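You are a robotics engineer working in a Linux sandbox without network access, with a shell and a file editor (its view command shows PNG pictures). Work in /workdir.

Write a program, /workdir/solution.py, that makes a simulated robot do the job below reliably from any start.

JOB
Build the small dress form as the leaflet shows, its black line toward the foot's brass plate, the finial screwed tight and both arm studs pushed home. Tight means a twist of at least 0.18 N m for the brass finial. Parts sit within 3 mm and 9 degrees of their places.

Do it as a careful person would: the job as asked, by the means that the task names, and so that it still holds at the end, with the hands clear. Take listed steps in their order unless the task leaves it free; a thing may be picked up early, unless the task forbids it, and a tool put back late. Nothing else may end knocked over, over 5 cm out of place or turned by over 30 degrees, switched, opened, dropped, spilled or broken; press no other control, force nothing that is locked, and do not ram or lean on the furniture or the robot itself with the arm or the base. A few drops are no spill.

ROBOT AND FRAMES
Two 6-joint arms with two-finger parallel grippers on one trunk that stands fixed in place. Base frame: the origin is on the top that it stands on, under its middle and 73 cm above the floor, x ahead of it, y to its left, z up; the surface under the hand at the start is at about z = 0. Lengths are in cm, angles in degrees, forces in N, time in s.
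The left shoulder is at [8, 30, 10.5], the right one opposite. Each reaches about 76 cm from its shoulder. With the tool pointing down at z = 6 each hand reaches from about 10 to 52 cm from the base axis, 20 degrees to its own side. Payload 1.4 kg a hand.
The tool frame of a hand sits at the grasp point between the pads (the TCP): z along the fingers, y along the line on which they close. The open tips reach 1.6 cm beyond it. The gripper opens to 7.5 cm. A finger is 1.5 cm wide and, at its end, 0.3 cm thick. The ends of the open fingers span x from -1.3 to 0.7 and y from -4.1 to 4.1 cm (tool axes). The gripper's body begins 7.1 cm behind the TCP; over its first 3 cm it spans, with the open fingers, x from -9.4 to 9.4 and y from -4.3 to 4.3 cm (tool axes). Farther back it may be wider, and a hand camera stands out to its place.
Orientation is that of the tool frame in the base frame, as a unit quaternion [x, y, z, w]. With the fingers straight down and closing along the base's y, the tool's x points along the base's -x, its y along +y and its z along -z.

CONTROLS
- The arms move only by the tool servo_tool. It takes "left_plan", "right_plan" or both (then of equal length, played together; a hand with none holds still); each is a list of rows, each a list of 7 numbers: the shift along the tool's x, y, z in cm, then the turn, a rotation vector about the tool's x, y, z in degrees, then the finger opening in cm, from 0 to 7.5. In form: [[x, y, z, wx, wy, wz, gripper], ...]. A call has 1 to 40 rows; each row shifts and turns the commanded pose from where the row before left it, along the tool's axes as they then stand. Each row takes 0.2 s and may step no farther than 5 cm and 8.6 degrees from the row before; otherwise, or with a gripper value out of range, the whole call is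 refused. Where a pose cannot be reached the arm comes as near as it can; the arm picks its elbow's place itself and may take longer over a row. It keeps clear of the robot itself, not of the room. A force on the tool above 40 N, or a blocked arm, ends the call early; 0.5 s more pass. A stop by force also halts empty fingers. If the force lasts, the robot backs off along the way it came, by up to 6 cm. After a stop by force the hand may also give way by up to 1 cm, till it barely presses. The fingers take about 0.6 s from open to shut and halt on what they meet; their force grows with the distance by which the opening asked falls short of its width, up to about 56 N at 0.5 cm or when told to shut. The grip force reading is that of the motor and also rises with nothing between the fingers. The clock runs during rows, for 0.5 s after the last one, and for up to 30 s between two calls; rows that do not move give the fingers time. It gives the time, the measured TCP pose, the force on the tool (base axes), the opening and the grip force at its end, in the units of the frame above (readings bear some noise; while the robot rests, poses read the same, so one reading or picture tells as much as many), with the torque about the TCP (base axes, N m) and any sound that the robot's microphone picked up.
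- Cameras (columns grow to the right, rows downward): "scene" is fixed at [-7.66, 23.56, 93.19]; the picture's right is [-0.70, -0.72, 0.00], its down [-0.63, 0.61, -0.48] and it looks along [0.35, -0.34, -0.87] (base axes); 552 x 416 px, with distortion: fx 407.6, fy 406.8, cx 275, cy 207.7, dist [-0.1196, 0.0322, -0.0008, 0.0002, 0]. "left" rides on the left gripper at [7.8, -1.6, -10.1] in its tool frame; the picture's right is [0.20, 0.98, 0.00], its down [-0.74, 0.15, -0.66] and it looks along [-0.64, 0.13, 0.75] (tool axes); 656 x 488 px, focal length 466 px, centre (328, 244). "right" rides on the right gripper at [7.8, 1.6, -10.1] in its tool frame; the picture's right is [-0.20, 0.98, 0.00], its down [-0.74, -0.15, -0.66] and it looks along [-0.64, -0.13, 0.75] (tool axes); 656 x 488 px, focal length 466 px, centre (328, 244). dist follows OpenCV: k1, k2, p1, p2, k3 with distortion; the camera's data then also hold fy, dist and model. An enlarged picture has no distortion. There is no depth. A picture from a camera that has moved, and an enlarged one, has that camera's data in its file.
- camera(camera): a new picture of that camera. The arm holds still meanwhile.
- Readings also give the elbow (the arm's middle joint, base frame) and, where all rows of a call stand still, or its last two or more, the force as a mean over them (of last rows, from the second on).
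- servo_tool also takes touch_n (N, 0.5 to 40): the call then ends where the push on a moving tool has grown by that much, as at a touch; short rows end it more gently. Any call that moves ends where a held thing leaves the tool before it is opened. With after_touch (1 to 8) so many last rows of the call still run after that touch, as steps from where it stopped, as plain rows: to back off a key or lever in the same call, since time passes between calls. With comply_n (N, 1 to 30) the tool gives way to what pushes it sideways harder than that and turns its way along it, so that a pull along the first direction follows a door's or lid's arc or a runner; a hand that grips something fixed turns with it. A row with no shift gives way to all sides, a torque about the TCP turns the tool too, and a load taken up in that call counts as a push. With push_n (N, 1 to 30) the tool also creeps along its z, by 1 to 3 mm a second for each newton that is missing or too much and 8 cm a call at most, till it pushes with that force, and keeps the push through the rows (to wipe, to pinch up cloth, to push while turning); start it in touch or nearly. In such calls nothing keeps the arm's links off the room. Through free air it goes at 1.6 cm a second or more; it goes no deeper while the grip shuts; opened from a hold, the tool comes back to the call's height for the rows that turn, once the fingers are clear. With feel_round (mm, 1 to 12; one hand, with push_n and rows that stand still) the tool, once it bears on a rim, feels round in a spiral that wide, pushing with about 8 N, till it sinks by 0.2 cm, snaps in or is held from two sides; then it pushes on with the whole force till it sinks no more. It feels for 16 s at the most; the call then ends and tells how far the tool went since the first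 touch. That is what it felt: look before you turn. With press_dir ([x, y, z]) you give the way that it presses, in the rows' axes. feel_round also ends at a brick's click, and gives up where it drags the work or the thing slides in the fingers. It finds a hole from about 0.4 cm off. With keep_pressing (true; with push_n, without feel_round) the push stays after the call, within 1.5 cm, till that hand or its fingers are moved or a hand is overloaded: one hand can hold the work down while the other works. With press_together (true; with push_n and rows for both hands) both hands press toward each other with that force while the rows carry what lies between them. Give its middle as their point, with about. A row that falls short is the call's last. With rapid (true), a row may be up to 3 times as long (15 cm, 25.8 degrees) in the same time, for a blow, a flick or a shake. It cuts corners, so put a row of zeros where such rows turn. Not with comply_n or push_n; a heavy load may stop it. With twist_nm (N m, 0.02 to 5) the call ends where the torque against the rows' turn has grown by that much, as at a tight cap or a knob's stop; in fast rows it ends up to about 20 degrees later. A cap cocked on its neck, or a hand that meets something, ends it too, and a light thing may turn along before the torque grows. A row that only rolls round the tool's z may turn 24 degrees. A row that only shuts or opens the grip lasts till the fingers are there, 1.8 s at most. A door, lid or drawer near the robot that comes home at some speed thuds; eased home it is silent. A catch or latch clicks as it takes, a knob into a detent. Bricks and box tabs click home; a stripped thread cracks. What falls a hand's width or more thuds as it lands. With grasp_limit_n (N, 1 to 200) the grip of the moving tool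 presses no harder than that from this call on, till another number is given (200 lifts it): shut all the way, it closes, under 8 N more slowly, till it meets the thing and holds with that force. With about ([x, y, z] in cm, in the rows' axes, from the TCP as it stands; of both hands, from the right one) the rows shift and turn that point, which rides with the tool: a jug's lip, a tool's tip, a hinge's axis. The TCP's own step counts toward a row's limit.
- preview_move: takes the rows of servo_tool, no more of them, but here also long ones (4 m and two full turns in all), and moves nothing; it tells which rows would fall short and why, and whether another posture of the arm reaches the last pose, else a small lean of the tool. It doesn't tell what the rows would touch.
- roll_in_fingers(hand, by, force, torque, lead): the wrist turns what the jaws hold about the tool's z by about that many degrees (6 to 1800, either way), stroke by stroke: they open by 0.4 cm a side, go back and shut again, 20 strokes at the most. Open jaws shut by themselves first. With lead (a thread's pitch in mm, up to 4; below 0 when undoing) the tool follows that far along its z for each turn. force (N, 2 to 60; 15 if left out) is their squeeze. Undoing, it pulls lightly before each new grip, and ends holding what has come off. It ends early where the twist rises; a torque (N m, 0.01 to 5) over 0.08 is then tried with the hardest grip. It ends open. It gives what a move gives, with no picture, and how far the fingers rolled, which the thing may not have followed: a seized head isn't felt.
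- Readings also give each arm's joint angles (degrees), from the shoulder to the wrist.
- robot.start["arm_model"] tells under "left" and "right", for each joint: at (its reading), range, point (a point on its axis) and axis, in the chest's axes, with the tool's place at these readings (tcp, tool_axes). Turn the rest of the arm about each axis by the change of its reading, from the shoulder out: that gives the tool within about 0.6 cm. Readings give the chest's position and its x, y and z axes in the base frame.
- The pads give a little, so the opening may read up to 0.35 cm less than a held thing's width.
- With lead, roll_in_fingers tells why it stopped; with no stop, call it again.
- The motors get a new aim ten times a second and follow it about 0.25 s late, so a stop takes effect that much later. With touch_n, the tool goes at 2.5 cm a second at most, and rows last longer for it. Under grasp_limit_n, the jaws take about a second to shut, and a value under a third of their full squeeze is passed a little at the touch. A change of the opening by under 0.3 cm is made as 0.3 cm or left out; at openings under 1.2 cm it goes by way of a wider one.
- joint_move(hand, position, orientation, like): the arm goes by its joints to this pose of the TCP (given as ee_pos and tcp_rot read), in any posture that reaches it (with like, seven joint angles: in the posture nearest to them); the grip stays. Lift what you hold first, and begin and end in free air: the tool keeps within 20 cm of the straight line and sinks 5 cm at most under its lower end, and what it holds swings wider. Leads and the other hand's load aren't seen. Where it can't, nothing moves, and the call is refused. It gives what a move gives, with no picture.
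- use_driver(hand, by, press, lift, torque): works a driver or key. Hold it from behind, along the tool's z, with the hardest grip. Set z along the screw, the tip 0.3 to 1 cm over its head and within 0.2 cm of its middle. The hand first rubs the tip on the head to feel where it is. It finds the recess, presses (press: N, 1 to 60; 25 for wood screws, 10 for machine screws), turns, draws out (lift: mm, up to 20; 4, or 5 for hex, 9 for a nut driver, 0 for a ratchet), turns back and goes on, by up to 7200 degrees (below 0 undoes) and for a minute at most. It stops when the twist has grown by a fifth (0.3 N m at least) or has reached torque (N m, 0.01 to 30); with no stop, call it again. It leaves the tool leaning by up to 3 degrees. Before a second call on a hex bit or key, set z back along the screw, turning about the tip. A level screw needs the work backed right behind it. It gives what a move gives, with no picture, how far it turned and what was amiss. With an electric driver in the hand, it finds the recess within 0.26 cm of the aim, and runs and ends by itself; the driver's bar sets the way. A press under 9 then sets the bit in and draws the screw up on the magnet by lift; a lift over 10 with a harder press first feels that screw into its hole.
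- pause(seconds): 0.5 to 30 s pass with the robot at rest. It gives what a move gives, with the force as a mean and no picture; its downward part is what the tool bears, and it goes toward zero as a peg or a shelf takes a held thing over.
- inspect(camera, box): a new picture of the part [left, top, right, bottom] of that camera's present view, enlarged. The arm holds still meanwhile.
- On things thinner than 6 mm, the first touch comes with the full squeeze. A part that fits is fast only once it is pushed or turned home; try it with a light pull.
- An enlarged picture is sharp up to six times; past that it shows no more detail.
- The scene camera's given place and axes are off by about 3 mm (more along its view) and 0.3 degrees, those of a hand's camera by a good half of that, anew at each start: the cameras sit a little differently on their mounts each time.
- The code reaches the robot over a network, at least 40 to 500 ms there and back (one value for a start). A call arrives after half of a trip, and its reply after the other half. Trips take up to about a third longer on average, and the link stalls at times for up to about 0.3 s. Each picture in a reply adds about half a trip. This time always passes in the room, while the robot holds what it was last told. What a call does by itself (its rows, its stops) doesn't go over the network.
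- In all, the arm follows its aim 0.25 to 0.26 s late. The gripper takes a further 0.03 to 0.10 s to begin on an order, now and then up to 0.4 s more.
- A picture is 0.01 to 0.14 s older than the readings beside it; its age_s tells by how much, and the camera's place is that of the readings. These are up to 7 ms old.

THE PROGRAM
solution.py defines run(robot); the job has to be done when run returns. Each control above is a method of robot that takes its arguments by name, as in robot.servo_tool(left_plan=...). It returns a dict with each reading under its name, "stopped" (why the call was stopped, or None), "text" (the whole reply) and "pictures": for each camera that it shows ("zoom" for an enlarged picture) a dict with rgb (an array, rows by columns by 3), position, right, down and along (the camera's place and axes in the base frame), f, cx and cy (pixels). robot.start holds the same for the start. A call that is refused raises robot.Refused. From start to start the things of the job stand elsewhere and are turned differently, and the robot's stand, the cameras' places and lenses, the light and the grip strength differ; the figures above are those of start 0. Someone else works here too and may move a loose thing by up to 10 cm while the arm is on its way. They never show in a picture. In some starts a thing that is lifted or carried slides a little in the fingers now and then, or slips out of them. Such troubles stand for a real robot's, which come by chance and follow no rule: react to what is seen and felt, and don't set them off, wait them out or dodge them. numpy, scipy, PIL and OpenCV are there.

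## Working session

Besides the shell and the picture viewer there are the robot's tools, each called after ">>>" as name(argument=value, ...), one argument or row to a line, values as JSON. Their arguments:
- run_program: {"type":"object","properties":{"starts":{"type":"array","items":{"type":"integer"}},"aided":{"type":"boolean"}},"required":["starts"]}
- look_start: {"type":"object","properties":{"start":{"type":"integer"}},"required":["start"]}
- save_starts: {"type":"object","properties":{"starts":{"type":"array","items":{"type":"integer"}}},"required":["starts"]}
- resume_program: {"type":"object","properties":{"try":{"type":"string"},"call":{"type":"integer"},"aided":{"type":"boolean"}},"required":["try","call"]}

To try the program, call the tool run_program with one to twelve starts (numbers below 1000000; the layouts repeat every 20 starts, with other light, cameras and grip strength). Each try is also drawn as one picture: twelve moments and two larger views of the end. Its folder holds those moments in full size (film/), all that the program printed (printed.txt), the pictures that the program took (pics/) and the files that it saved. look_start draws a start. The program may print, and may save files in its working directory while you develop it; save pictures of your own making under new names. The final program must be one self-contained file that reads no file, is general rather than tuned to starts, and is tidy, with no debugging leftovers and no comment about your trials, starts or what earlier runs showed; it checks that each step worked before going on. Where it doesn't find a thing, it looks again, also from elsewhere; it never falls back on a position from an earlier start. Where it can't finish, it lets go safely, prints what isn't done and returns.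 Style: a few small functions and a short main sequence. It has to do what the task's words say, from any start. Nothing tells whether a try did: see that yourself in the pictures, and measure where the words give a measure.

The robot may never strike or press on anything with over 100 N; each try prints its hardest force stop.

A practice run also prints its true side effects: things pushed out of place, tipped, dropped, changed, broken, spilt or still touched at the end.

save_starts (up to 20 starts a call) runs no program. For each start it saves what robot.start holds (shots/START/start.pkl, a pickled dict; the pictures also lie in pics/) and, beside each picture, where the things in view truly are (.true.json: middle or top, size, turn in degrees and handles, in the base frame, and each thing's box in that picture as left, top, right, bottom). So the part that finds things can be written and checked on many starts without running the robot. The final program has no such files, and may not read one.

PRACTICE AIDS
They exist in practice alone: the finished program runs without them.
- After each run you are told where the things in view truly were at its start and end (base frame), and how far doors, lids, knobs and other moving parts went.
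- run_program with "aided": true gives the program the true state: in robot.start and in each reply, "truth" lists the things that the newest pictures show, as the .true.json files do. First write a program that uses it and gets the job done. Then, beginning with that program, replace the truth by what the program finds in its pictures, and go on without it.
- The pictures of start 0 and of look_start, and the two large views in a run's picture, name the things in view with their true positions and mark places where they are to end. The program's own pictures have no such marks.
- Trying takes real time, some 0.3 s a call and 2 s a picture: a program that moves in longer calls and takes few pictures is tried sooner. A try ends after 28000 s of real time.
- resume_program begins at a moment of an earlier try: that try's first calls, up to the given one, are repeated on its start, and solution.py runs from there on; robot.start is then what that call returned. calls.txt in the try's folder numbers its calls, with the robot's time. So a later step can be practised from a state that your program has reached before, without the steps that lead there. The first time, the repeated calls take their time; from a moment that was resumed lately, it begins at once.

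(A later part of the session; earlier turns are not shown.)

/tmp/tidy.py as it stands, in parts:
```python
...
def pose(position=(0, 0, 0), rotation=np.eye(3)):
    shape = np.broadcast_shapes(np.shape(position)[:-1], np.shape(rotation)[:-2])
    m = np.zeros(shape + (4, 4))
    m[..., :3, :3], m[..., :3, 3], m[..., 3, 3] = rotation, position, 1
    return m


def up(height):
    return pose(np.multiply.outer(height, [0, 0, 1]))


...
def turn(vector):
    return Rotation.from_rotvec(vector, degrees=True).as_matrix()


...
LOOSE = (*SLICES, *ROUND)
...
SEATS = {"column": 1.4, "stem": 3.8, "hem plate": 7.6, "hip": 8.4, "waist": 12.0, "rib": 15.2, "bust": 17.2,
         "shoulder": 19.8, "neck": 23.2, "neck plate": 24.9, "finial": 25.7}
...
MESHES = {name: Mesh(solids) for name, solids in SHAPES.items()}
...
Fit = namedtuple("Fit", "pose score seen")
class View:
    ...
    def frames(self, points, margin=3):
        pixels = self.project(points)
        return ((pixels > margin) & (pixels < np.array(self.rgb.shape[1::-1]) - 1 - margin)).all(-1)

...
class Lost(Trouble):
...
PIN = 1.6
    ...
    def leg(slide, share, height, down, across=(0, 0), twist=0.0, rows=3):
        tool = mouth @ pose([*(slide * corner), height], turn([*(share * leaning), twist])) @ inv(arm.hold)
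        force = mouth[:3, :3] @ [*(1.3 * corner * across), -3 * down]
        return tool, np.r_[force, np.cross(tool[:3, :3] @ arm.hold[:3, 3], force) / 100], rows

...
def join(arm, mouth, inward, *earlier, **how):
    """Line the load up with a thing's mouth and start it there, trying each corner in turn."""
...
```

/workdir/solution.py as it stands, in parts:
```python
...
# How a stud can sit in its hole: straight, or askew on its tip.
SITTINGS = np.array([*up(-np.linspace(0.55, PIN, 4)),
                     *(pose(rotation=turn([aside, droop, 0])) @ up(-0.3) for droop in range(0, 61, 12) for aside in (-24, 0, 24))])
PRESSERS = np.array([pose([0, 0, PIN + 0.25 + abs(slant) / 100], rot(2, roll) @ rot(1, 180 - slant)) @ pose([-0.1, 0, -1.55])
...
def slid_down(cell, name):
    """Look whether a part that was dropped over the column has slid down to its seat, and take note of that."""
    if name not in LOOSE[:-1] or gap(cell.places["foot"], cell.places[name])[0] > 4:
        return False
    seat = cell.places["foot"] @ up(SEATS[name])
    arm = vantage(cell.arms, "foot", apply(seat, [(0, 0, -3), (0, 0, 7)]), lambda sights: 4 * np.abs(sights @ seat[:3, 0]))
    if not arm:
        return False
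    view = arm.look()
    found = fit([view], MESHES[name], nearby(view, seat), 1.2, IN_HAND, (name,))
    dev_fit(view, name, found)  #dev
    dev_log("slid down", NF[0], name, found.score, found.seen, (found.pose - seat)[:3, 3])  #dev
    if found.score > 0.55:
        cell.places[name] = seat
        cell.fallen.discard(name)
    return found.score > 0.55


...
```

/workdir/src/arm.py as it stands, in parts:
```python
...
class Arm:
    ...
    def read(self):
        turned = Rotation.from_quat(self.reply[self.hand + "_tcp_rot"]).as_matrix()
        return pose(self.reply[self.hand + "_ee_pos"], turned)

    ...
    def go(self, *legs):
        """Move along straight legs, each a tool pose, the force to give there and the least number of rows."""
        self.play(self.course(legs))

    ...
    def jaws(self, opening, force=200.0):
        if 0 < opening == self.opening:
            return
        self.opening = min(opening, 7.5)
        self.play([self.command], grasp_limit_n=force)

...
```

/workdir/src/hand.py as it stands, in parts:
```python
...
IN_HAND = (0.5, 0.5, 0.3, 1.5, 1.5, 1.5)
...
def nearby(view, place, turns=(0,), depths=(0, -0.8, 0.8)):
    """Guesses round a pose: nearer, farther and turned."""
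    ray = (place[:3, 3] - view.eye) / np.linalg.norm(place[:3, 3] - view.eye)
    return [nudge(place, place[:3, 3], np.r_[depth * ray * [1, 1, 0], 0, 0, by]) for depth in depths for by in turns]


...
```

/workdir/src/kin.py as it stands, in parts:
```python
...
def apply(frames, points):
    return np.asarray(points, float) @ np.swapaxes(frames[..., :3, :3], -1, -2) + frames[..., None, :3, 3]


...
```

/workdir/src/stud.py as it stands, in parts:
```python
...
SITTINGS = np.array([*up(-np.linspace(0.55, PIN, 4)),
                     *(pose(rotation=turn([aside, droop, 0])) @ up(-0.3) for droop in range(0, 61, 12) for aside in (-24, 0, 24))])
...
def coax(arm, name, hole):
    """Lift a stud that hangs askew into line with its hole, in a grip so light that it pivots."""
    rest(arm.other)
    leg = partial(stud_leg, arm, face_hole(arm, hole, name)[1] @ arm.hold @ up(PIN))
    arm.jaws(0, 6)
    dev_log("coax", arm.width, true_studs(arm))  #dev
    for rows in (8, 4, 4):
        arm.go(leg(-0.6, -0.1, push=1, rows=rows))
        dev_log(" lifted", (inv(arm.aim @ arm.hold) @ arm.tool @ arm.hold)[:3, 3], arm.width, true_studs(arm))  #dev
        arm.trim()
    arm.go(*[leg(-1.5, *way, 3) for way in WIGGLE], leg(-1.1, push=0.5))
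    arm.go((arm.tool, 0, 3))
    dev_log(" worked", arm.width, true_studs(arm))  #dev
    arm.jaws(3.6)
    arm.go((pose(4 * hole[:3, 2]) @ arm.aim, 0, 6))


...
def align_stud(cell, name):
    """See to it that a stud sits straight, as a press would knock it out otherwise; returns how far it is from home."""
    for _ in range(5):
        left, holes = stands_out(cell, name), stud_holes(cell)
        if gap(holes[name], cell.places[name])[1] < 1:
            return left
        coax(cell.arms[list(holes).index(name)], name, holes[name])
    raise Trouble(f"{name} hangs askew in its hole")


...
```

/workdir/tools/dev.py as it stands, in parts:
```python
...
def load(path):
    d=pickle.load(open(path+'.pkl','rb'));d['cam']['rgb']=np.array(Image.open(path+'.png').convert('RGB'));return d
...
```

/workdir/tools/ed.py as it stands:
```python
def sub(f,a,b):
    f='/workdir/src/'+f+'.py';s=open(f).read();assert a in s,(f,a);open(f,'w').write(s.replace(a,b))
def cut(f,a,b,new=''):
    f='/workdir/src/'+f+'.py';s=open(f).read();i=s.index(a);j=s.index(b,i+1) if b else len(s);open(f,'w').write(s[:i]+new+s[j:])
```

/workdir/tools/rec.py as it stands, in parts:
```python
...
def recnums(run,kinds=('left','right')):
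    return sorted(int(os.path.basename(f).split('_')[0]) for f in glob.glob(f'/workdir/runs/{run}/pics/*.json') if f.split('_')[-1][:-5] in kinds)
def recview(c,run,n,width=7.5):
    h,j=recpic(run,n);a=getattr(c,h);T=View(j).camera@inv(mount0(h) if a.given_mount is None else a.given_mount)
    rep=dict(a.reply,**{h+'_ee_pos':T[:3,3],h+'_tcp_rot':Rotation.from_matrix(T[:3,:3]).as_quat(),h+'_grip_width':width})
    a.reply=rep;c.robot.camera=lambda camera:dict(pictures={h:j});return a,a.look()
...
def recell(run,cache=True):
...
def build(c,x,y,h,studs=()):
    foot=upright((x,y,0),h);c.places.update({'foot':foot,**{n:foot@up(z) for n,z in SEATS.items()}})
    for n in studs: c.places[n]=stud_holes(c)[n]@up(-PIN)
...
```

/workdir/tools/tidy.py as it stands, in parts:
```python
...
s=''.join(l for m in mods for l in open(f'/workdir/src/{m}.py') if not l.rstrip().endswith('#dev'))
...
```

>>> resume_program(
  try="066_start246",
  call=1682,
  aided=true,
)

```text
start 246: the program ran to its end; ended at 2445 s after 136 calls; force stops 0; side effects: none; picture: runs/068_start246/film.png
truly, at the start (base frame, cm): black foot middle [33.3, 13.4, 1.7], turned -73.0 degrees; column middle [32.0, -12.0, 13.5], turned -90.0 degrees; turned stem middle [35.8, 0.0, 1.9], turned 169.0 degrees; hem plate middle [10.8, 11.1, 0.4], turned -137.0 degrees; hip section middle [51.5, 43.2, 1.8], turned 142.0 degrees; waist section middle [14.2, -14.1, 1.6], turned 105.0 degrees; rib section middle [47.7, 13.3, 1.0], turned -12.0 degrees; bust section middle [18.0, 22.6, 1.3], turned -52.0 degrees; shoulder section middle [28.3, 36.4, 1.7], turned -163.0 degrees; neck section middle [41.8, -17.4, 0.9], turned -55.0 degrees; neck plate middle [33.2, -31.9, 0.4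], turned 100.0 degrees; arm stud middle [25.1, -10.1, 4.0], turned 90.0 degrees; arm stud middle [25.2, -13.9, 4.0], turned 90.0 degrees; brass finial middle [41.4, -2.7, 1.4], turned 65.0 degrees; parts holder middle [29.0, -12.0, 2.5], turned -90.0 degrees; dress form leaflet middle [63.5, 10.7, 13.3], turned -91.0 degrees
truly, at the end (base frame, cm): black foot middle [19.7, 2.0, 1.7], turned -84.0 degrees; hem plate middle [19.7, 2.0, 8.0], turned -85.0 degrees; hip section middle [19.9, 2.0, 10.2], turned -86.0 degrees; waist section middle [19.8, 1.9, 13.5], turned -85.0 degrees; arm stud middle [14.2, -36.4, 1.1], turned 78.0 degrees; parts holder middle [29.4, -12.5, 2.5], turned -92.0 degrees
rebuilt [19.7  2.   0. ] -84.00 [ 29.4 -12.5   0. ] -92.00 ([(5.02, 0.06, -0.7, 117)], [19.5, 2.6, 21.4], 2)
stands out 4 stud 1 0.72 [ 0.57 -0.11  1.25] [ 2.72 26.51] ([(5.02, 0.06, -0.7, 117)], [19.5, 2.6, 21.4], 2)
coax 2.20 ([(5.02, 0.06, -0.6, 114)], [19.5, 2.6, 21.4], 2)
 lifted [ 0.8   0.15 -0.18] 2.22 ([(5.02, 0.06, -0.6, 112)], [19.6, 2.6, 21.4], 2)
 lifted [ 0.78  0.11 -0.05] 2.22 ([(5.02, 0.06, -0.6, 112)], [19.5, 2.6, 21.4], 2)
 lifted [0.6  0.08 0.03] 2.20 ([(5.02, 0.06, -0.6, 106), (5.02, 0.06, -0.6, 107)], [19.5, 2.6, 21.5], 2)
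 worked 2.20 ([(4.92, 0.16, 0.6, 48), (5.24, 0.34, 0.9, 5)], [19.5, 3.1, 21.6], 3)
   ! right 2356.00 ['heard: thud']
stands out 12 stud 1 0.32 [-0.29  0.34  0.02] [2.49 1.59] ([], [19.6, 1.9, 21.4], 0)
Mishap: the stud 1 is not where it was.
TROUBLE 1 82 2376.70 the stud 1 is not where it was < fit_stud align_stud coax face_hole sight_stud
found again stud 1 [ 16.2  -36.76   1.04] 90.00
Mishap: no way to take the stud 1.
TROUBLE 2 109 2409.90 no way to take the stud 1 < fit_stud start_stud fetch bring next_move
Mishap: no way to take the stud 1.
TROUBLE 3 115 2419.30 no way to take the stud 1 < fit_stud start_stud fetch bring next_move
Mishap: no way to take the stud 1.
TROUBLE 4 121 2425.80 no way to take the stud 1 < fit_stud start_stud fetch bring next_move
Mishap: no way to take the stud 1.
TROUBLE 5 127 2432.60 no way to take the stud 1 < fit_stud start_stud fetch bring next_move
Mishap: no way to take the stud 1.
TROUBLE 6 133 2439.50 no way to take the stud 1 < fit_stud start_stud fetch bring next_move
```

```bash
cd /workdir && cat > /tmp/e3.py <<'E'
exec(open('tools/ed.py').read())
cut('stud','''    for rows in (8, 4, 4):''','''    arm.go(*[leg(-1.5, *way, 3)''','''    arm.go(leg(-0.4, -0.2, push=1, rows=10))
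    arm.jaws(0, 20)
''')
sub('stud','''"""Lift a stud that hangs askew into line with its hole, in a grip so light that it pivots."""''','''"""Ease a stud that hangs askew toward the line of its hole, in a grip so light that it pivots."""''')
sub('stud','''    for _ in range(5):
        left, holes''','''    for _ in range(6):
        left, holes''')
E
python3 /tmp/e3.py && cat >> tools/sim.py <<'E'
SEQ=[0]
def fit(views,mesh,guesses,*a,**k):
    if len(guesses)==len(SITTINGS):
        SEQ[0]+=1;return Fit(guesses[[11,1,3,11,1,3,3,3][(SEQ[0]-1)%8]],.8,1)
    return Fit(guesses[0],.8,1)
E
cat tools/all.py; (timeout 200 python3 -u tools/all.py 6 2>&1 | tail -8) & 
cat > /tmp/t4.py <<'E'
exec(open('/workdir/tools/rec.py').read())
os.chdir('/tmp')
def dev_log(*a,**k): pass
def dev_fit(*a,**k): pass
run='066_start246';c=recell(run);build(c,20.0,2.2,-85)
A=recnums(run)
# views from afar, before and after each part is on
full=dict(c.places)
for n in [n for n in A if 300<n<1500][::2]:
    a,v=recview(c,run,n,7.5);d=np.linalg.norm(v.eye-c.places['waist'][:3,3])
    if d<24 or not v.frames(apply(c.places['foot'],[(0,0,14),(0,0,25)])).all(): continue
    out=[]
    for k,name in enumerate(LOOSE[:-1]):
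        for m in LOOSE: c.places.pop(m,None)
        c.places.update({m:full[m] for m in LOOSE if SEATS[m]<SEATS[name]});seat=full[name]
        if not v.frames(apply(seat,[(0,0,-1),(0,0,4)])).all(): out.append((SEATS[name],'  - '));continue
        f=fit([v],MESHES[name],nearby(v,seat),1.2,IN_HAND,(name,));out.append((SEATS[name],'%.2f'%f.score))
    print(n,a.hand[0],'%.0f'%d,' '.join(x for _,x in sorted(out)),flush=True)
E
timeout 100 python3 -u /tmp/t4.py | head -30; wait
```

```text
import sys
exec(open('/workdir/tools/sim.py').read())
for s in map(int,sys.argv[1:]): simrun(s)
389 r 39 0.37 0.15 0.13 0.07 0.09 0.10 0.10 0.19 0.18
612 r 37 0.00 0.53 0.76 0.34 0.11 0.13 0.11 0.20 0.16
683 r 36 0.00 0.50 0.46 0.56 0.24 0.12 0.10 0.20 0.20
880 r 44 0.23 0.34 0.44 0.30 0.36 0.61 0.27 0.18 0.15
6 ['site 5.61 [20.  2.] -78.00'] moves foot hem hip waist bust shoulder t 1744 cpu [3] 118
```

```bash
cd /workdir && python3 - <<'E'
exec(open('tools/ed.py').read())
sub('main','''    if found.score > 0.55:
        cell.places[name] = seat
        cell.fallen.discard(name)
    return found.score > 0.55
''','''    if found.score < 0.46:
        return False
    cell.places[name] = seat
    cell.fallen.discard(name)
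    return True
''')
sub('stud','''SITTINGS = np.array([*up(-np.linspace(0.55, PIN, 4)),
                     *(pose(rotation=turn([aside, droop, 0])) @ up(-0.3) for droop in range(0, 61, 12) for aside in (-24, 0, 24))])''','''SITTINGS = np.array([*up(-np.linspace(0.55, PIN, 4)), *(pose(rotation=turn([aside, droop, 0])) @ up(-0.3)
                                                       for droop in range(0, 61, 12) for aside in (-24, 0, 24))])''')
E
python3 tools/tidy.py; wc -l solution.py; grep -n "dev\b\|dev_\|pickle\|open(\|truth\|checkpoint" solution.py; python3 -m pyflakes solution.py 2>&1 | head; python3 -c "
import importlib.util as u;s=u.spec_from_file_location('s','solution.py');m=u.module_from_spec(s);s.loader.exec_module(m);print(list(m.STEPS), m.SITTINGS.shape)"; cp solution.py keep/sol069.py; rm -rf keep/src069; cp -r src keep/src069; diff keep/sol066.py solution.py | grep '^>' | cut -c3-
```

```text
lines 2876 chars 137544 longest 131
undefined set()
unused {'_'}
unused attrs set()
 local unused calibrate_mount {'skip', 'eye'}
 local unused vantage {'cost'}
dev words []
2876 solution.py
python3.13: No module named pyflakes
['find the parts', 'place the foot', 'set the column', 'thread the stem', 'thread the hem plate', 'thread the hip', 'thread the waist', 'thread the rib', 'thread the bust', 'thread the shoulder', 'thread the neck', 'thread the neck plate', 'start the finial', 'tighten the finial', 'push stud 1 home', 'push stud 2 home', 'check both studs', 'leave the holder at its place', 'stand the form upright'] (22, 4, 4)
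        self.held, self.hold, self.load, self.weight, self.girth = None, None, {}, 0.0, 0.0
    @property
    def dropped(self):
        """Whether the load has left the fingers. Over the form they may then have shut on the column."""
        return self.width < max(0.5, 0.6 * self.girth * (self.held in LOOSE))

    if arm.dropped:
    arm.force[2], arm.girth = -arm.weight, arm.width
def set_down(grip, place, lightly=False):
    """Stand the load on the table. One that is held badly is held lightly at the end, lest it shoot out of the fingers."""
    if lightly:
# How a stud can sit in its hole: straight, or askew on its tip.
SITTINGS = np.array([*up(-np.linspace(0.55, PIN, 4)), *(pose(rotation=turn([aside, droop, 0])) @ up(-0.3)
                                                       for droop in range(0, 61, 12) for aside in (-24, 0, 24))])
    """Bring a hand round the stud in a hole, or shut before the bare hole; returns its poses there and at the end."""
    def at_head(distance):
        return pose(apply(seen, [0, 0, 2.2])[0], hole[:3, :3]) @ up(distance - 2.2) @ grip.grasp

    seen = stud = arm.places.get(name, home)
    arm.hold = inv(grip.grasp)
        arm.go((at_head(distance), 0, 4))
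        seen = sight_stud(arm, name, seen, hole)
    arm.settle(at_head(1.7), at_head(0 if name else 0.6))
    return at_head(0), home @ pose([*(inv(hole) @ (seen - stud))[:2, 3], 0]) @ grip.grasp


def coax(arm, name, hole):
    """Ease a stud that hangs askew toward the line of its hole, in a grip so light that it pivots."""
    rest(arm.other)
    leg = partial(stud_leg, arm, face_hole(arm, hole, name)[1] @ arm.hold @ up(PIN))
    arm.jaws(0, 6)
    arm.go(leg(-0.4, -0.2, push=1, rows=10))
    arm.jaws(0, 20)
    arm.go(*[leg(-1.5, *way, 3) for way in WIGGLE], leg(-1.1, push=0.5))
    arm.go((arm.tool, 0, 3))
    arm.jaws(3.6)
    arm.go((pose(4 * hole[:3, 2]) @ arm.aim, 0, 6))
    """How far a stud's head is from home, as seen from the form's front or back; infinite if no stud shows."""
    follow_foot(cell, watch_foot(cell.arms))
    hole = stud_holes(cell)[name]
    arm = vantage(cell.arms, "foot", apply(hole, [-2, 0, -PIN]), lambda sights: 9 * np.abs(sights @ hole[:3, 2] + 0.1))
    found = fit([view], MESHES[name], hole @ SITTINGS, 0.35, (*(0.1 + 0.2 * np.abs(hole[:3, 2])), 4, 4, 4), (name,))
    left, askew = (inv(hole) @ found.pose @ up(PIN))[2, 3], found.pose[:3, 2] @ hole[:3, 2] < np.cos(np.radians(10))
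    if found.score < 0.5:
        return np.inf
    cell.places[name] = found.pose if askew and left > 0.3 else hole @ up(max(left, 0) - PIN)
    return left


def align_stud(cell, name):
    """See to it that a stud sits straight, as a press would knock it out otherwise; returns how far it is from home."""
    for _ in range(6):
        left, holes = stands_out(cell, name), stud_holes(cell)
        if gap(holes[name], cell.places[name])[1] < 1:
            return left
        coax(cell.arms[list(holes).index(name)], name, holes[name])
    raise Trouble(f"{name} hangs askew in its hole")
    for force, near in ((29, 0.1), (34, 0.1), (36, 0.13), (37, 0.16)):
        if align_stud(cell, name) < near:
        press_studs(cell, force)
    if stands_out(cell, name) > 0.28:
        raise Trouble(f"{name} does not go home")


def check_studs(cell):
    for name in STUDS:
        if name not in company(cell.places, "foot") or stands_out(cell, name) > 0.25:
            fit_stud(cell, name)
            return set_down(grip, spots[costs.argmin()], name in (*STUDS, "finial"))
    arm.anchor()
    arm.jaws(arm.width + 1.5)
def slid_down(cell, name):
    """Look whether a part that was dropped over the column has slid down to its seat, and take note of that."""
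    if name not in LOOSE[:-1] or gap(cell.places["foot"], cell.places[name])[0] > 4:
        return False
    seat = cell.places["foot"] @ up(SEATS[name])
    arm = vantage(cell.arms, "foot", apply(seat, [(0, 0, -3), (0, 0, 7)]), lambda sights: 4 * np.abs(sights @ seat[:3, 0]))
    if not arm:
        return False
    view = arm.look()
    found = fit([view], MESHES[name], nearby(view, seat), 1.2, IN_HAND, (name,))
    if found.score < 0.46:
        return False
    cell.places[name] = seat
    cell.fallen.discard(name)
    return True


        if arm.held and arm.dropped:
        elif name in cell.places and not slid_down(cell, name):
    "check both studs": (check_studs,),
```

>>> run_program(
  starts=[252,253,254,255,256,257,258,259,260,261],
)

```text
start 252: the program ran to its end; ended at 2903 s after 2341 calls; force stops 0; side effects: none; picture: runs/069_start252/film.png
truly, at the start (base frame, cm): black foot middle [35.2, 14.7, 1.7], turned 12.0 degrees; column middle [34.4, -7.4, 13.5], turned -125.0 degrees; turned stem middle [43.7, -8.8, 1.9], turned -120.0 degrees; hem plate middle [26.9, 35.9, 0.4], turned -135.0 degrees; hip section middle [46.5, 49.8, 1.8], turned -153.0 degrees; waist section middle [60.0, -18.9, 1.6], turned -76.0 degrees; rib section middle [40.7, 29.9, 1.0], turned 76.0 degrees; bust section middle [9.7, 45.8, 1.3], turned -166.0 degrees; shoulder section middle [23.3, 47.7, 1.7], turned -140.0 degrees; neck section middle [30.4, -16.9, 0.9], turned -128.0 degrees; neck plate middle [16.8, 2.2, 0.4], turned -129.0 degrees; arm stud middle [29.9, -2.0, 4.0], turned 55.0 degrees; arm stud middle [27.8, -5.1, 4.0], turned 55.0 degrees; brass finial middle [19.9, -16.9, 1.4], turned -141.0 degrees; parts holder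 middle [32.0, -5.7, 2.5], turned -125.0 degrees; dress form leaflet middle [64.1, 15.3, 13.3], turned -89.0 degrees
truly, at the end (base frame, cm): black foot middle [19.9, 3.3, 1.7], turned 77.0 degrees; turned stem middle [19.9, 3.3, 5.7], turned -102.0 degrees; hem plate middle [19.9, 3.3, 8.0], turned -103.0 degrees; hip section middle [19.7, 3.3, 10.1], turned 75.0 degrees; waist section middle [19.9, 3.3, 13.5], turned 77.0 degrees; rib section middle [20.1, 3.2, 16.1], turned 76.0 degrees; bust section middle [20.3, 3.1, 18.4], turned 76.0 degrees; shoulder section middle [20.0, 3.2, 21.4], turned 76.0 degrees; neck section middle [19.9, 3.2, 24.0], turned 95.0 degrees; neck plate middle [19.9, 3.2, 25.2], turned -121.0 degrees; arm stud middle [20.8, 6.9, 21.0], turned 166.0 degrees; arm stud middle [19.0, -0.5, 21.0], turned -12.0 degrees; brass finial middle [19.9, 3.2, 27.0], turned 99.0 degrees
Done: find the parts.
Done: place the foot.
Done: set the column.
Done: thread the stem.
Done: thread the hem plate.
Done: thread the hip.
Done: thread the waist.
Done: thread the rib.
Done: thread the bust.
Done: thread the shoulder.
Done: thread the neck.
Done: thread the neck plate.
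Done: start the finial.
Done: tighten the finial.
Done: push stud 1 home.
Done: push stud 2 home.
Done: check both studs.
Done: leave the holder at its place.
Done: stand the form upright.
The dress form is built.

start 253: the program ran to its end; ended at 2701 s after 2077 calls; force stops 0; side effects: none; picture: runs/069_start253/film.png
truly, at the start (base frame, cm): black foot middle [22.0, -1.8, 1.7], turned -77.0 degrees; column middle [32.9, -24.1, 13.5], turned -94.0 degrees; turned stem middle [55.0, -36.2, 1.9], turned 54.0 degrees; hem plate middle [13.9, 15.0, 0.4], turned -7.0 degrees; hip section middle [37.8, 31.8, 1.8], turned -140.0 degrees; waist section middle [28.7, -44.8, 1.6], turned -148.0 degrees; rib section middle [46.2, -16.6, 1.0], turned -110.0 degrees; bust section middle [18.3, 33.0, 1.3], turned 156.0 degrees; shoulder section middle [38.4, -0.1, 1.7], turned -45.0 degrees; neck section middle [15.0, -15.4, 0.9], turned 69.0 degrees; neck plate middle [42.2, -34.5, 0.4], turned 83.0 degrees; arm stud middle [26.0, -25.5, 4.0], turned 86.0 degrees; brass finial middle [43.2, -27.8, 1.4], turned 24.0 degrees; parts holder middle [29.9, -23.9, 2.5], turned -94.0 degrees; dress form leaflet middle [61.8, 7.6, 13.3], turned -90.0 degrees
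truly, at the end (base frame, cm): black foot middle [25.8, 3.2, 1.7], turned -97.0 degrees; column middle [25.8, 3.2, 14.1], turned -97.0 degrees; turned stem middle [25.9, 3.2, 5.7], turned 97.0 degrees; hem plate middle [25.8, 3.2, 8.0], turned 81.0 degrees; hip section middle [26.0, 3.2, 10.2], turned -95.0 degrees; waist section middle [25.8, 3.2, 13.6], turned -96.0 degrees; rib section middle [25.6, 3.2, 16.1], turned -97.0 degrees; bust section middle [25.4, 3.3, 18.4], turned -98.0 degrees; shoulder section middle [25.6, 3.2, 21.4], turned -97.0 degrees; neck section middle [25.8, 3.2, 24.0], turned 92.0 degrees; neck plate middle [25.8, 3.2, 25.2], turned 86.0 degrees; arm stud middle [26.2, 7.0, 21.1], turned -10.0 degrees; arm stud middle [25.3, -0.6, 21.0], turned 172.0 degrees; brass finial middle [25.8, 3.2, 27.0], turned -113.0 degrees; parts holder middle [30.5, -24.5, 2.5], turned -97.0 degrees
Done: find the parts.
Done: place the foot.
Done: set the column.
Done: thread the stem.
Done: thread the hem plate.
Done: thread the hip.
Done: thread the waist.
Done: thread the rib.
Done: thread the bust.
Done: thread the shoulder.
Done: thread the neck.
Done: thread the neck plate.
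Done: start the finial.
Done: tighten the finial.
Done: push stud 1 home.
Done: push stud 2 home.
Done: check both studs.
Done: leave the holder at its place.
Done: stand the form upright.
The dress form is built.

start 254: the program ran to its end; ended at 2877 s after 2203 calls; force stops 0; side effects: none; picture: runs/069_start254/film.png
truly, at the start (base frame, cm): black foot middle [32.8, -5.3, 1.7], turned -88.0 degrees; column middle [40.1, -20.5, 13.5], turned -87.0 degrees; turned stem middle [49.6, -46.1, 1.9], turned 169.0 degrees; hem plate middle [46.1, 1.4, 0.4], turned -75.0 degrees; hip section middle [18.1, 7.8, 1.8], turned 143.0 degrees; waist section middle [30.9, -35.7, 1.6], turned -107.0 degrees; rib section middle [14.1, 20.9, 1.0], turned -47.0 degrees; bust section middle [15.1, -11.1, 1.3], turned -165.0 degrees; shoulder section middle [38.0, 24.2, 1.7], turned 112.0 degrees; neck section middle [50.6, -40.1, 0.9], turned -14.0 degrees; neck plate middle [21.8, -20.7, 0.4], turned 22.0 degrees; arm stud middle [33.2, -19.0, 4.0], turned 93.0 degrees; brass finial middle [21.2, -33.9, 1.4], turned 95.0 degrees; parts holder middle [37.1, -20.7, 2.5], turned -87.0 degrees; dress form leaflet middle [63.6, -1.2, 13.3], turned -90.0 degrees
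truly, at the end (base frame, cm): black foot middle [29.9, 0.4, 1.7], turned -103.0 degrees; turned stem middle [29.8, 0.5, 5.7], turned -145.0 degrees; hem plate middle [29.9, 0.5, 8.0], turned -104.0 degrees; hip section middle [30.1, 0.4, 10.1], turned -104.0 degrees; waist section middle [30.0, 0.4, 13.5], turned -104.0 degrees; rib section middle [29.7, 0.5, 16.1], turned -104.0 degrees; bust section middle [29.5, 0.6, 18.4], turned -105.0 degrees; shoulder section middle [29.8, 0.5, 21.4], turned -104.0 degrees; neck section middle [29.9, 0.5, 24.0], turned 82.0 degrees; neck plate middle [29.9, 0.5, 25.2], turned 58.0 degrees; arm stud middle [30.8, 4.2, 21.0], turned 166.0 degrees; arm stud middle [29.0, -3.2, 21.0], turned -14.0 degrees; brass finial middle [29.9, 0.5, 27.0], turned 65.0 degrees; parts holder middle [37.1, -20.9, 2.5], turned -89.0 degrees
Done: find the parts.
Done: place the foot.
Done: set the column.
Done: thread the stem.
Done: thread the hem plate.
Done: thread the hip.
Done: thread the waist.
Done: thread the rib.
Done: thread the bust.
Mishap: left arm: stopped in row 9 (left hand): the held thing left the tool; the commanded pose is now the measured one.
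Done: thread the shoulder.
Done: thread the neck.
Done: thread the neck plate.
Done: start the finial.
Done: tighten the finial.
Done: push stud 1 home.
Done: push stud 2 home.
Done: check both studs.
Done: leave the holder at its place.
Done: stand the form upright.
The dress form is built.

start 255: the program ran to its end; ended at 2879 s after 2348 calls; force stops 1, the hardest at 44 N; side effects: none; picture: runs/069_start255/film.png
truly, at the start (base frame, cm): black foot middle [21.0, -6.6, 1.7], turned -151.0 degrees; column middle [37.9, -24.6, 13.5], turned -86.0 degrees; turned stem middle [26.9, 12.9, 1.9], turned -149.0 degrees; hem plate middle [13.6, 13.2, 0.4], turned -117.0 degrees; hip section middle [45.9, 23.2, 1.8], turned -112.0 degrees; waist section middle [22.4, -35.4, 1.6], turned -77.0 degrees; rib section middle [48.0, -3.3, 1.0], turned 73.0 degrees; bust section middle [23.1, 36.6, 1.3], turned 62.0 degrees; shoulder section middle [39.5, 13.4, 1.7], turned -4.0 degrees; neck section middle [39.2, 4.2, 0.9], turned -74.0 degrees; neck plate middle [47.9, -21.2, 0.4], turned -15.0 degrees; arm stud middle [30.9, -23.2, 4.0], turned 94.0 degrees; brass finial middle [33.7, -5.0, 1.4], turned -60.0 degrees; parts holder middle [34.9, -24.8, 2.5], turned -86.0 degrees; dress form leaflet middle [63.5, -3.8, 13.3], turned -90.0 degrees
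truly, at the end (base frame, cm): black foot middle [17.7, -1.8, 1.7], turned -85.0 degrees; turned stem middle [17.7, -1.8, 5.7], turned 141.0 degrees; hem plate middle [17.7, -1.8, 8.0], turned -85.0 degrees; hip section middle [17.9, -1.8, 10.2], turned -84.0 degrees; waist section middle [17.7, -1.8, 13.6], turned -86.0 degrees; rib section middle [17.5, -1.9, 16.2], turned -85.0 degrees; bust section middle [17.3, -1.9, 18.4], turned -85.0 degrees; shoulder section middle [17.5, -1.8, 21.4], turned -85.0 degrees; neck section middle [17.6, -1.8, 24.0], turned -89.0 degrees; neck plate middle [17.6, -1.8, 25.2], turned 65.0 degrees; arm stud middle [17.3, 2.0, 21.1], turned -175.0 degrees; arm stud middle [18.0, -5.6, 21.0], turned -175.0 degrees; brass finial middle [17.7, -1.8, 27.0], turned -105.0 degrees; parts holder middle [34.5, -25.0, 2.5], turned -88.0 degrees
Done: find the parts.
Done: place the foot.
Done: set the column.
Done: thread the stem.
Done: thread the hem plate.
Mishap: the hip is not where it was.
Done: thread the hip.
Done: thread the waist.
Done: thread the rib.
Done: thread the bust.
Done: thread the shoulder.
Done: thread the neck.
Done: thread the neck plate.
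Done: start the finial.
Done: tighten the finial.
Mishap: right arm: stopped in row 3 (right hand): the force on the tool passed its limit at 44 N (the readings are from after the stop); the commanded pose is now the measured one.
Done: push stud 1 home.
Done: push stud 2 home.
Done: check both studs.
Done: leave the holder at its place.
Done: stand the form upright.
The dress form is built.

start 256: the program ran to its end; ended at 3236 s after 2348 calls; force stops 0; side effects: none; picture: runs/069_start256/film.png
truly, at the start (base frame, cm): black foot middle [32.1, -12.8, 1.7], turned 92.0 degrees; column middle [37.0, -38.7, 13.6], turned -86.0 degrees; turned stem middle [35.1, -65.3, 1.9], turned 125.0 degrees; hem plate middle [21.3, -40.7, 0.4], turned 121.0 degrees; hip section middle [15.4, -17.7, 1.8], turned 163.0 degrees; waist section middle [5.4, -51.2, 1.6], turned 141.0 degrees; rib section middle [37.8, -26.1, 1.0], turned -126.0 degrees; bust section middle [22.9, 12.9, 1.3], turned 145.0 degrees; shoulder section middle [38.2, 1.0, 1.7], turned 60.0 degrees; neck section middle [35.6, -52.0, 0.9], turned -48.0 degrees; neck plate middle [41.7, -48.8, 0.4], turned 62.0 degrees; arm stud middle [30.2, -37.9, 4.0], turned 95.0 degrees; brass finial middle [43.9, -38.6, 1.4], turned 120.0 degrees; parts holder middle [34.1, -39.5, 2.5], turned -86.0 degrees
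truly, at the end (base frame, cm): black foot middle [25.1, -4.0, 1.7], turned 100.0 degrees; turned stem middle [25.1, -3.9, 5.7], turned -168.0 degrees; hem plate middle [25.1, -4.0, 8.0], turned -79.0 degrees; hip section middle [24.9, -4.0, 10.1], turned 101.0 degrees; waist section middle [25.1, -4.0, 13.5], turned 98.0 degrees; rib section middle [25.3, -4.0, 16.1], turned 100.0 degrees; bust section middle [25.5, -3.9, 18.4], turned 99.0 degrees; shoulder section middle [25.3, -3.9, 21.4], turned 99.0 degrees; neck section middle [25.1, -4.0, 24.0], turned 20.0 degrees; neck plate middle [25.1, -4.0, 25.2], turned -144.0 degrees; arm stud middle [24.5, -0.2, 21.0], turned 9.0 degrees; arm stud middle [25.7, -7.7, 21.0], turned 8.0 degrees; brass finial middle [25.1, -3.9, 27.0], turned 121.0 degrees; parts holder middle [34.5, -39.5, 2.5], turned -85.0 degrees
Done: find the parts.
Done: place the foot.
Done: set the column.
Done: thread the stem.
Done: thread the hem plate.
Done: thread the hip.
Done: thread the waist.
Done: thread the rib.
Done: thread the bust.
Done: thread the shoulder.
Done: thread the neck.
Done: thread the neck plate.
Done: start the finial.
Done: tighten the finial.
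Done: push stud 1 home.
Mishap: the stud 2 is not where it was.
Done: push stud 2 home.
Done: check both studs.
Done: leave the holder at its place.
Done: stand the form upright.
The dress form is built.

start 257: the program ran to its end; ended at 3317 s after 2297 calls; force stops 0; side effects: none; picture: runs/069_start257/film.png
truly, at the start (base frame, cm): black foot middle [37.9, -5.8, 1.7], turned -106.0 degrees; column middle [36.4, -27.3, 13.5], turned -108.0 degrees; turned stem middle [46.9, -22.8, 1.9], turned -77.0 degrees; hem plate middle [16.8, -8.0, 0.4], turned -35.0 degrees; hip section middle [51.8, 36.3, 1.8], turned 86.0 degrees; waist section middle [41.3, -42.5, 1.6], turned -106.0 degrees; rib section middle [27.5, 13.6, 1.0], turned -175.0 degrees; bust section middle [14.5, 14.9, 1.3], turned -129.0 degrees; shoulder section middle [39.4, 22.4, 1.7], turned -74.0 degrees; neck section middle [48.5, -45.7, 0.9], turned 139.0 degrees; arm stud middle [30.5, -23.5, 4.0], turned 72.0 degrees; arm stud middle [29.4, -27.1, 4.0], turned 72.0 degrees; brass finial middle [50.2, -11.6, 1.4], turned -29.0 degrees; parts holder middle [33.6, -26.4, 2.5], turned -108.0 degrees; dress form leaflet middle [63.7, -5.1, 13.3], turned -90.0 degrees
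truly, at the end (base frame, cm): black foot middle [27.1, 0.1, 1.7], turned -102.0 degrees; column middle [27.1, 0.1, 14.1], turned -102.0 degrees; turned stem middle [27.1, 0.1, 5.7], turned -8.0 degrees; hem plate middle [27.1, 0.1, 8.0], turned -101.0 degrees; hip section middle [27.3, 0.1, 10.1], turned -101.0 degrees; waist section middle [27.2, 0.1, 13.5], turned -101.0 degrees; rib section middle [26.9, 0.2, 16.1], turned -102.0 degrees; bust section middle [26.7, 0.2, 18.4], turned -102.0 degrees; shoulder section middle [27.0, 0.1, 21.4], turned -102.0 degrees; neck section middle [27.1, 0.1, 24.0], turned 177.0 degrees; neck plate middle [27.1, 0.1, 25.2], turned 121.0 degrees; arm stud middle [27.9, 3.8, 21.0], turned 168.0 degrees; arm stud middle [26.3, -3.6, 21.0], turned -12.0 degrees; brass finial middle [27.1, 0.1, 27.0], turned -75.0 degrees; parts holder middle [33.6, -26.2, 2.5], turned -107.0 degrees
Done: find the parts.
Done: place the foot.
Done: set the column.
Done: thread the stem.
Done: thread the hem plate.
Done: thread the hip.
Done: thread the waist.
Mishap: the rib is not where it was.
Mishap: the rib is not where it was.
Done: thread the rib.
Done: thread the bust.
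Done: thread the shoulder.
Done: thread the neck.
Done: thread the neck plate.
Done: start the finial.
Done: tighten the finial.
Done: push stud 1 home.
Done: push stud 2 home.
Done: check both studs.
Done: leave the holder at its place.
Done: stand the form upright.
The dress form is built.

start 258: the program ran to its end; ended at 3081 s after 2175 calls; force stops 0; side effects: none; picture: runs/069_start258/film.png
truly, at the start (base frame, cm): black foot middle [18.3, -7.7, 1.7], turned -122.0 degrees; column middle [44.5, -15.5, 13.5], turned -63.0 degrees; turned stem middle [32.3, 0.3, 1.9], turned 105.0 degrees; hem plate middle [26.6, 14.1, 0.4], turned -95.0 degrees; hip section middle [43.2, 33.4, 1.8], turned 95.0 degrees; waist section middle [17.1, -25.9, 1.6], turned -27.0 degrees; rib section middle [45.0, 2.3, 1.0], turned -45.0 degrees; bust section middle [28.7, 33.8, 1.3], turned -20.0 degrees; shoulder section middle [44.9, 20.1, 1.7], turned 58.0 degrees; neck section middle [38.0, -48.6, 0.9], turned -133.0 degrees; neck plate middle [36.5, -35.6, 0.4], turned -23.0 degrees; arm stud middle [39.2, -20.2, 4.0], turned 117.0 degrees; brass finial middle [59.1, -37.7, 1.4], turned 146.0 degrees; parts holder middle [41.8, -16.8, 2.5], turned -63.0 degrees; dress form leaflet middle [63.2, 0.7, 13.3], turned -91.0 degrees
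truly, at the end (base frame, cm): black foot middle [18.9, -2.5, 1.7], turned -105.0 degrees; turned stem middle [18.9, -2.5, 5.7], turned 95.0 degrees; hem plate middle [18.9, -2.5, 8.0], turned -105.0 degrees; hip section middle [19.1, -2.5, 10.1], turned -105.0 degrees; waist section middle [19.0, -2.5, 13.5], turned -105.0 degrees; rib section middle [18.8, -2.4, 16.1], turned -104.0 degrees; bust section middle [18.6, -2.3, 18.4], turned -106.0 degrees; shoulder section middle [18.8, -2.4, 21.4], turned -106.0 degrees; neck section middle [18.9, -2.4, 24.0], turned -108.0 degrees; neck plate middle [18.9, -2.4, 25.2], turned -30.0 degrees; arm stud middle [19.9, 1.2, 21.0], turned 164.0 degrees; arm stud middle [17.9, -6.1, 21.0], turned 164.0 degrees; brass finial middle [18.9, -2.5, 27.0], turned 101.0 degrees
Done: find the parts.
Done: place the foot.
Done: set the column.
Mishap: the stem is not where it was.
Done: thread the stem.
Done: thread the hem plate.
Done: thread the hip.
Done: thread the waist.
Done: thread the rib.
Done: thread the bust.
Done: thread the shoulder.
Done: thread the neck.
Done: thread the neck plate.
Done: start the finial.
Done: tighten the finial.
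Done: push stud 1 home.
Done: push stud 2 home.
Done: check both studs.
Done: leave the holder at its place.
Done: stand the form upright.
The dress form is built.

start 259: the program ran to its end; ended at 2716 s after 2275 calls; force stops 0; side effects: none; picture: runs/069_start259/film.png
truly, at the start (base frame, cm): black foot middle [39.7, 1.6, 1.7], turned 109.0 degrees; column middle [36.9, -23.4, 13.5], turned -69.0 degrees; turned stem middle [31.8, -49.2, 1.9], turned 171.0 degrees; hem plate middle [18.6, -14.0, 0.4], turned 102.0 degrees; hip section middle [49.1, 29.9, 1.8], turned -163.0 degrees; waist section middle [55.9, -44.0, 1.6], turned 175.0 degrees; rib section middle [15.5, 19.7, 1.0], turned -15.0 degrees; bust section middle [32.4, 22.6, 1.3], turned 163.0 degrees; shoulder section middle [43.5, 16.7, 1.7], turned -106.0 degrees; neck section middle [26.0, -4.6, 0.9], turned 107.0 degrees; neck plate middle [46.4, -26.4, 0.4], turned 65.0 degrees; arm stud middle [29.9, -24.2, 4.0], turned 111.0 degrees; brass finial middle [45.8, -11.0, 1.4], turned -31.0 degrees; parts holder middle [34.1, -24.5, 2.5], turned -69.0 degrees; dress form leaflet middle [63.7, -7.8, 13.3], turned -90.0 degrees
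truly, at the end (base frame, cm): black foot middle [28.2, 7.0, 1.7], turned 115.0 degrees; turned stem middle [28.1, 7.0, 5.7], turned -157.0 degrees; hem plate middle [28.1, 7.0, 8.0], turned 116.0 degrees; hip section middle [28.0, 6.9, 10.1], turned 116.0 degrees; waist section middle [28.1, 6.9, 13.5], turned 115.0 degrees; rib section middle [28.3, 7.1, 16.1], turned 115.0 degrees; bust section middle [28.5, 7.2, 18.4], turned 115.0 degrees; shoulder section middle [28.3, 7.0, 21.4], turned 115.0 degrees; neck section middle [28.2, 7.0, 24.0], turned 71.0 degrees; neck plate middle [28.2, 7.0, 25.2], turned 160.0 degrees; arm stud middle [26.5, 10.4, 21.0], turned -155.0 degrees; brass finial middle [28.2, 7.0, 27.0], turned -52.0 degrees; parts holder middle [34.0, -25.2, 2.5], turned -71.0 degrees
Done: find the parts.
Done: place the foot.
Done: set the column.
Done: thread the stem.
Mishap: the hem plate is not where it was.
Done: thread the hem plate.
Done: thread the hip.
Done: thread the waist.
Done: thread the rib.
Done: thread the bust.
Done: thread the shoulder.
Done: thread the neck.
Done: thread the neck plate.
Done: start the finial.
Done: tighten the finial.
Done: push stud 1 home.
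Done: push stud 2 home.
Done: check both studs.
Done: leave the holder at its place.
Done: stand the form upright.
The dress form is built.

start 260: the program ran to its end; ended at 2785 s after 2353 calls; force stops 0; side effects: none; picture: runs/069_start260/film.png
truly, at the start (base frame, cm): black foot middle [30.9, -14.8, 1.7], turned -86.0 degrees; column middle [44.6, -30.4, 13.5], turned -88.0 degrees; turned stem middle [32.9, 1.0, 1.9], turned -143.0 degrees; hem plate middle [18.3, 0.6, 0.4], turned 5.0 degrees; hip section middle [43.9, -0.6, 1.8], turned -45.0 degrees; waist section middle [49.5, -47.7, 1.6], turned 113.0 degrees; rib section middle [15.9, -17.2, 1.0], turned 27.0 degrees; bust section middle [12.7, 15.7, 1.3], turned -77.0 degrees; shoulder section middle [28.2, 21.3, 1.7], turned -120.0 degrees; neck section middle [47.9, -18.8, 0.9], turned 86.0 degrees; neck plate middle [34.4, -46.6, 0.4], turned -144.0 degrees; arm stud middle [37.7, -28.7, 4.0], turned 92.0 degrees; dress form leaflet middle [62.0, -1.0, 13.3], turned -93.0 degrees; parts holder middle [41.6, -30.5, 2.5], turned -88.0 degrees
truly, at the end (base frame, cm): black foot middle [26.0, -0.8, 1.7], turned -105.0 degrees; turned stem middle [26.0, -0.7, 5.7], turned 147.0 degrees; hem plate middle [26.0, -0.8, 8.0], turned -107.0 degrees; hip section middle [26.2, -0.8, 10.1], turned -107.0 degrees; waist section middle [26.0, -0.7, 13.5], turned -104.0 degrees; rib section middle [25.8, -0.7, 16.1], turned -104.0 degrees; bust section middle [25.6, -0.6, 18.4], turned -104.0 degrees; shoulder section middle [25.8, -0.7, 21.4], turned -105.0 degrees; neck section middle [26.0, -0.8, 24.0], turned 148.0 degrees; neck plate middle [26.0, -0.7, 25.2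], turned -122.0 degrees; arm stud middle [27.0, 2.9, 21.0], turned 165.0 degrees; arm stud middle [25.0, -4.4, 21.0], turned -15.0 degrees; brass finial middle [26.0, -0.7, 27.0], turned -9.0 degrees; parts holder middle [41.9, -30.2, 2.5], turned -90.0 degrees
Done: find the parts.
Mishap: the hem plate is not where it was.
Done: place the foot.
Done: set the column.
Done: thread the stem.
Done: thread the hem plate.
Done: thread the hip.
Done: thread the waist.
Done: thread the rib.
Done: thread the bust.
Done: thread the shoulder.
Done: thread the neck.
Done: thread the neck plate.
Done: start the finial.
Done: tighten the finial.
Done: push stud 1 home.
Done: push stud 2 home.
Done: check both studs.
Done: leave the holder at its place.
Done: stand the form upright.
The dress form is built.

start 261: the program ran to its end; ended at 3427 s after 2502 calls; force stops 0; side effects: none; picture: runs/069_start261/film.png
truly, at the start (base frame, cm): black foot middle [23.5, -0.2, 1.7], turned 37.0 degrees; column middle [36.8, -18.4, 13.5], turned -94.0 degrees; turned stem middle [18.8, -41.2, 1.9], turned 47.0 degrees; hem plate middle [25.4, 28.4, 0.4], turned -61.0 degrees; hip section middle [39.5, 23.0, 1.8], turned 55.0 degrees; waist section middle [40.6, -46.6, 1.6], turned -55.0 degrees; rib section middle [38.4, -2.7, 1.0], turned -101.0 degrees; bust section middle [24.9, 40.4, 1.3], turned -142.0 degrees; shoulder section middle [44.8, 7.7, 1.7], turned -112.0 degrees; neck section middle [30.3, -33.5, 0.9], turned -107.0 degrees; neck plate middle [64.5, -34.4, 0.4], turned -150.0 degrees; arm stud middle [30.1, -16.1, 4.0], turned 86.0 degrees; arm stud middle [29.9, -19.9, 4.0], turned 86.0 degrees; brass finial middle [17.9, -20.4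, 1.4], turned 10.0 degrees; parts holder middle [33.8, -18.2, 2.5], turned -94.0 degrees; dress form leaflet middle [64.0, -4.1, 13.3], turned -89.0 degrees
truly, at the end (base frame, cm): black foot middle [21.8, -0.2, 1.7], turned 84.0 degrees; turned stem middle [21.8, -0.2, 5.7], turned 22.0 degrees; hem plate middle [21.8, -0.2, 8.0], turned -97.0 degrees; hip section middle [21.6, -0.2, 10.2], turned 81.0 degrees; waist section middle [21.7, -0.2, 13.6], turned 82.0 degrees; rib section middle [22.0, -0.3, 16.2], turned 81.0 degrees; bust section middle [22.2, -0.3, 18.4], turned 81.0 degrees; shoulder section middle [21.9, -0.3, 21.4], turned 81.0 degrees; neck section middle [21.7, -0.3, 24.0], turned 75.0 degrees; neck plate middle [21.7, -0.2, 25.2], turned -90.0 degrees; arm stud middle [22.4, 3.5, 21.1], turned 171.0 degrees; arm stud middle [21.2, -4.0, 21.1], turned -17.0 degrees; brass finial middle [21.8, -0.2, 27.0], turned -22.0 degrees
Done: find the parts.
Done: place the foot.
Done: set the column.
Done: thread the stem.
Done: thread the hem plate.
Done: thread the hip.
Done: thread the waist.
Done: thread the rib.
Done: thread the bust.
Done: thread the shoulder.
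Done: thread the neck.
Done: thread the neck plate.
Done: start the finial.
Done: tighten the finial.
Done: push stud 1 home.
Done: push stud 2 home.
Done: check both studs.
Done: leave the holder at its place.
Done: stand the form upright.
The dress form is built.
```

```bash
cd /workdir && cmp solution.py keep/sol069.py && cmp solution.py runs/069_start259/solution.py && echo "solution.py is the file that was run"; ls runs/069_start259/film; cat > /tmp/t5.py <<'E'
import glob,json,os,numpy as np,cv2
from PIL import Image
F={252:(19.9,3.3),253:(25.8,3.2),254:(29.9,.4),255:(17.7,-1.8),256:(25.1,-4),257:(27.1,.1),258:(18.9,-2.5),259:(28.2,7),260:(26,-.8),261:(21.8,-.2)}
rows=[]
for s,(x,y) in F.items():
    fs=sorted((f for f in glob.glob(f'runs/069_start{s}/pics/*.json') if f.endswith(('left.json','right.json'))),key=lambda f:int(os.path.basename(f).split('_')[0]))
    out=[]
    for f in fs[::-1][:14]:
        j=json.load(open(f));P=np.array([[x,y,21.5],[x,y,22.5],[x,y,2]])-j['position'];z=P@j['along']
        u=np.c_[j['cx']+j['f']*(P@j['right'])/z,j['cy']+j['f']*(P@j['down'])/z]
        if z[0]>15 and 60<u[0,0]<596 and 60<u[0,1]<428 and len(out)<3:
            d=u[1]-u[0];M=cv2.getRotationMatrix2D(tuple(u[0]),np.degrees(np.arctan2(d[0],-d[1])),16*z[0]/j['f']);M[:,2]+=np.array([125,110])-u[0]
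            im=cv2.warpAffine(np.array(Image.open(f[:-4]+'png').convert('RGB')),M,(250,190),flags=cv2.INTER_CUBIC)
            t=f'{s} {os.path.basename(f)[:-5]}';cv2.putText(im,t,(3,16),0,.5,(0,0,0),3);cv2.putText(im,t,(3,16),0,.5,(255,255,0),1);out.append(im)
    rows.append(np.hstack(out+[np.zeros((190,250,3),'u1')]*(3-len(out))))
Image.fromarray(np.vstack([np.hstack(rows[i:i+2]) for i in range(0,10,2)])).save('v/a.png')
E
timeout 120 python3 -u /tmp/t5.py
```

```text
solution.py is the file that was run
00_0s.png
01_124s.png
02_261s.png
03_461s.png
04_770s.png
05_988s.png
06_1270s.png
07_1610s.png
08_2173s.png
09_2495s.png
10_2683s.png
11_2716s.png
```

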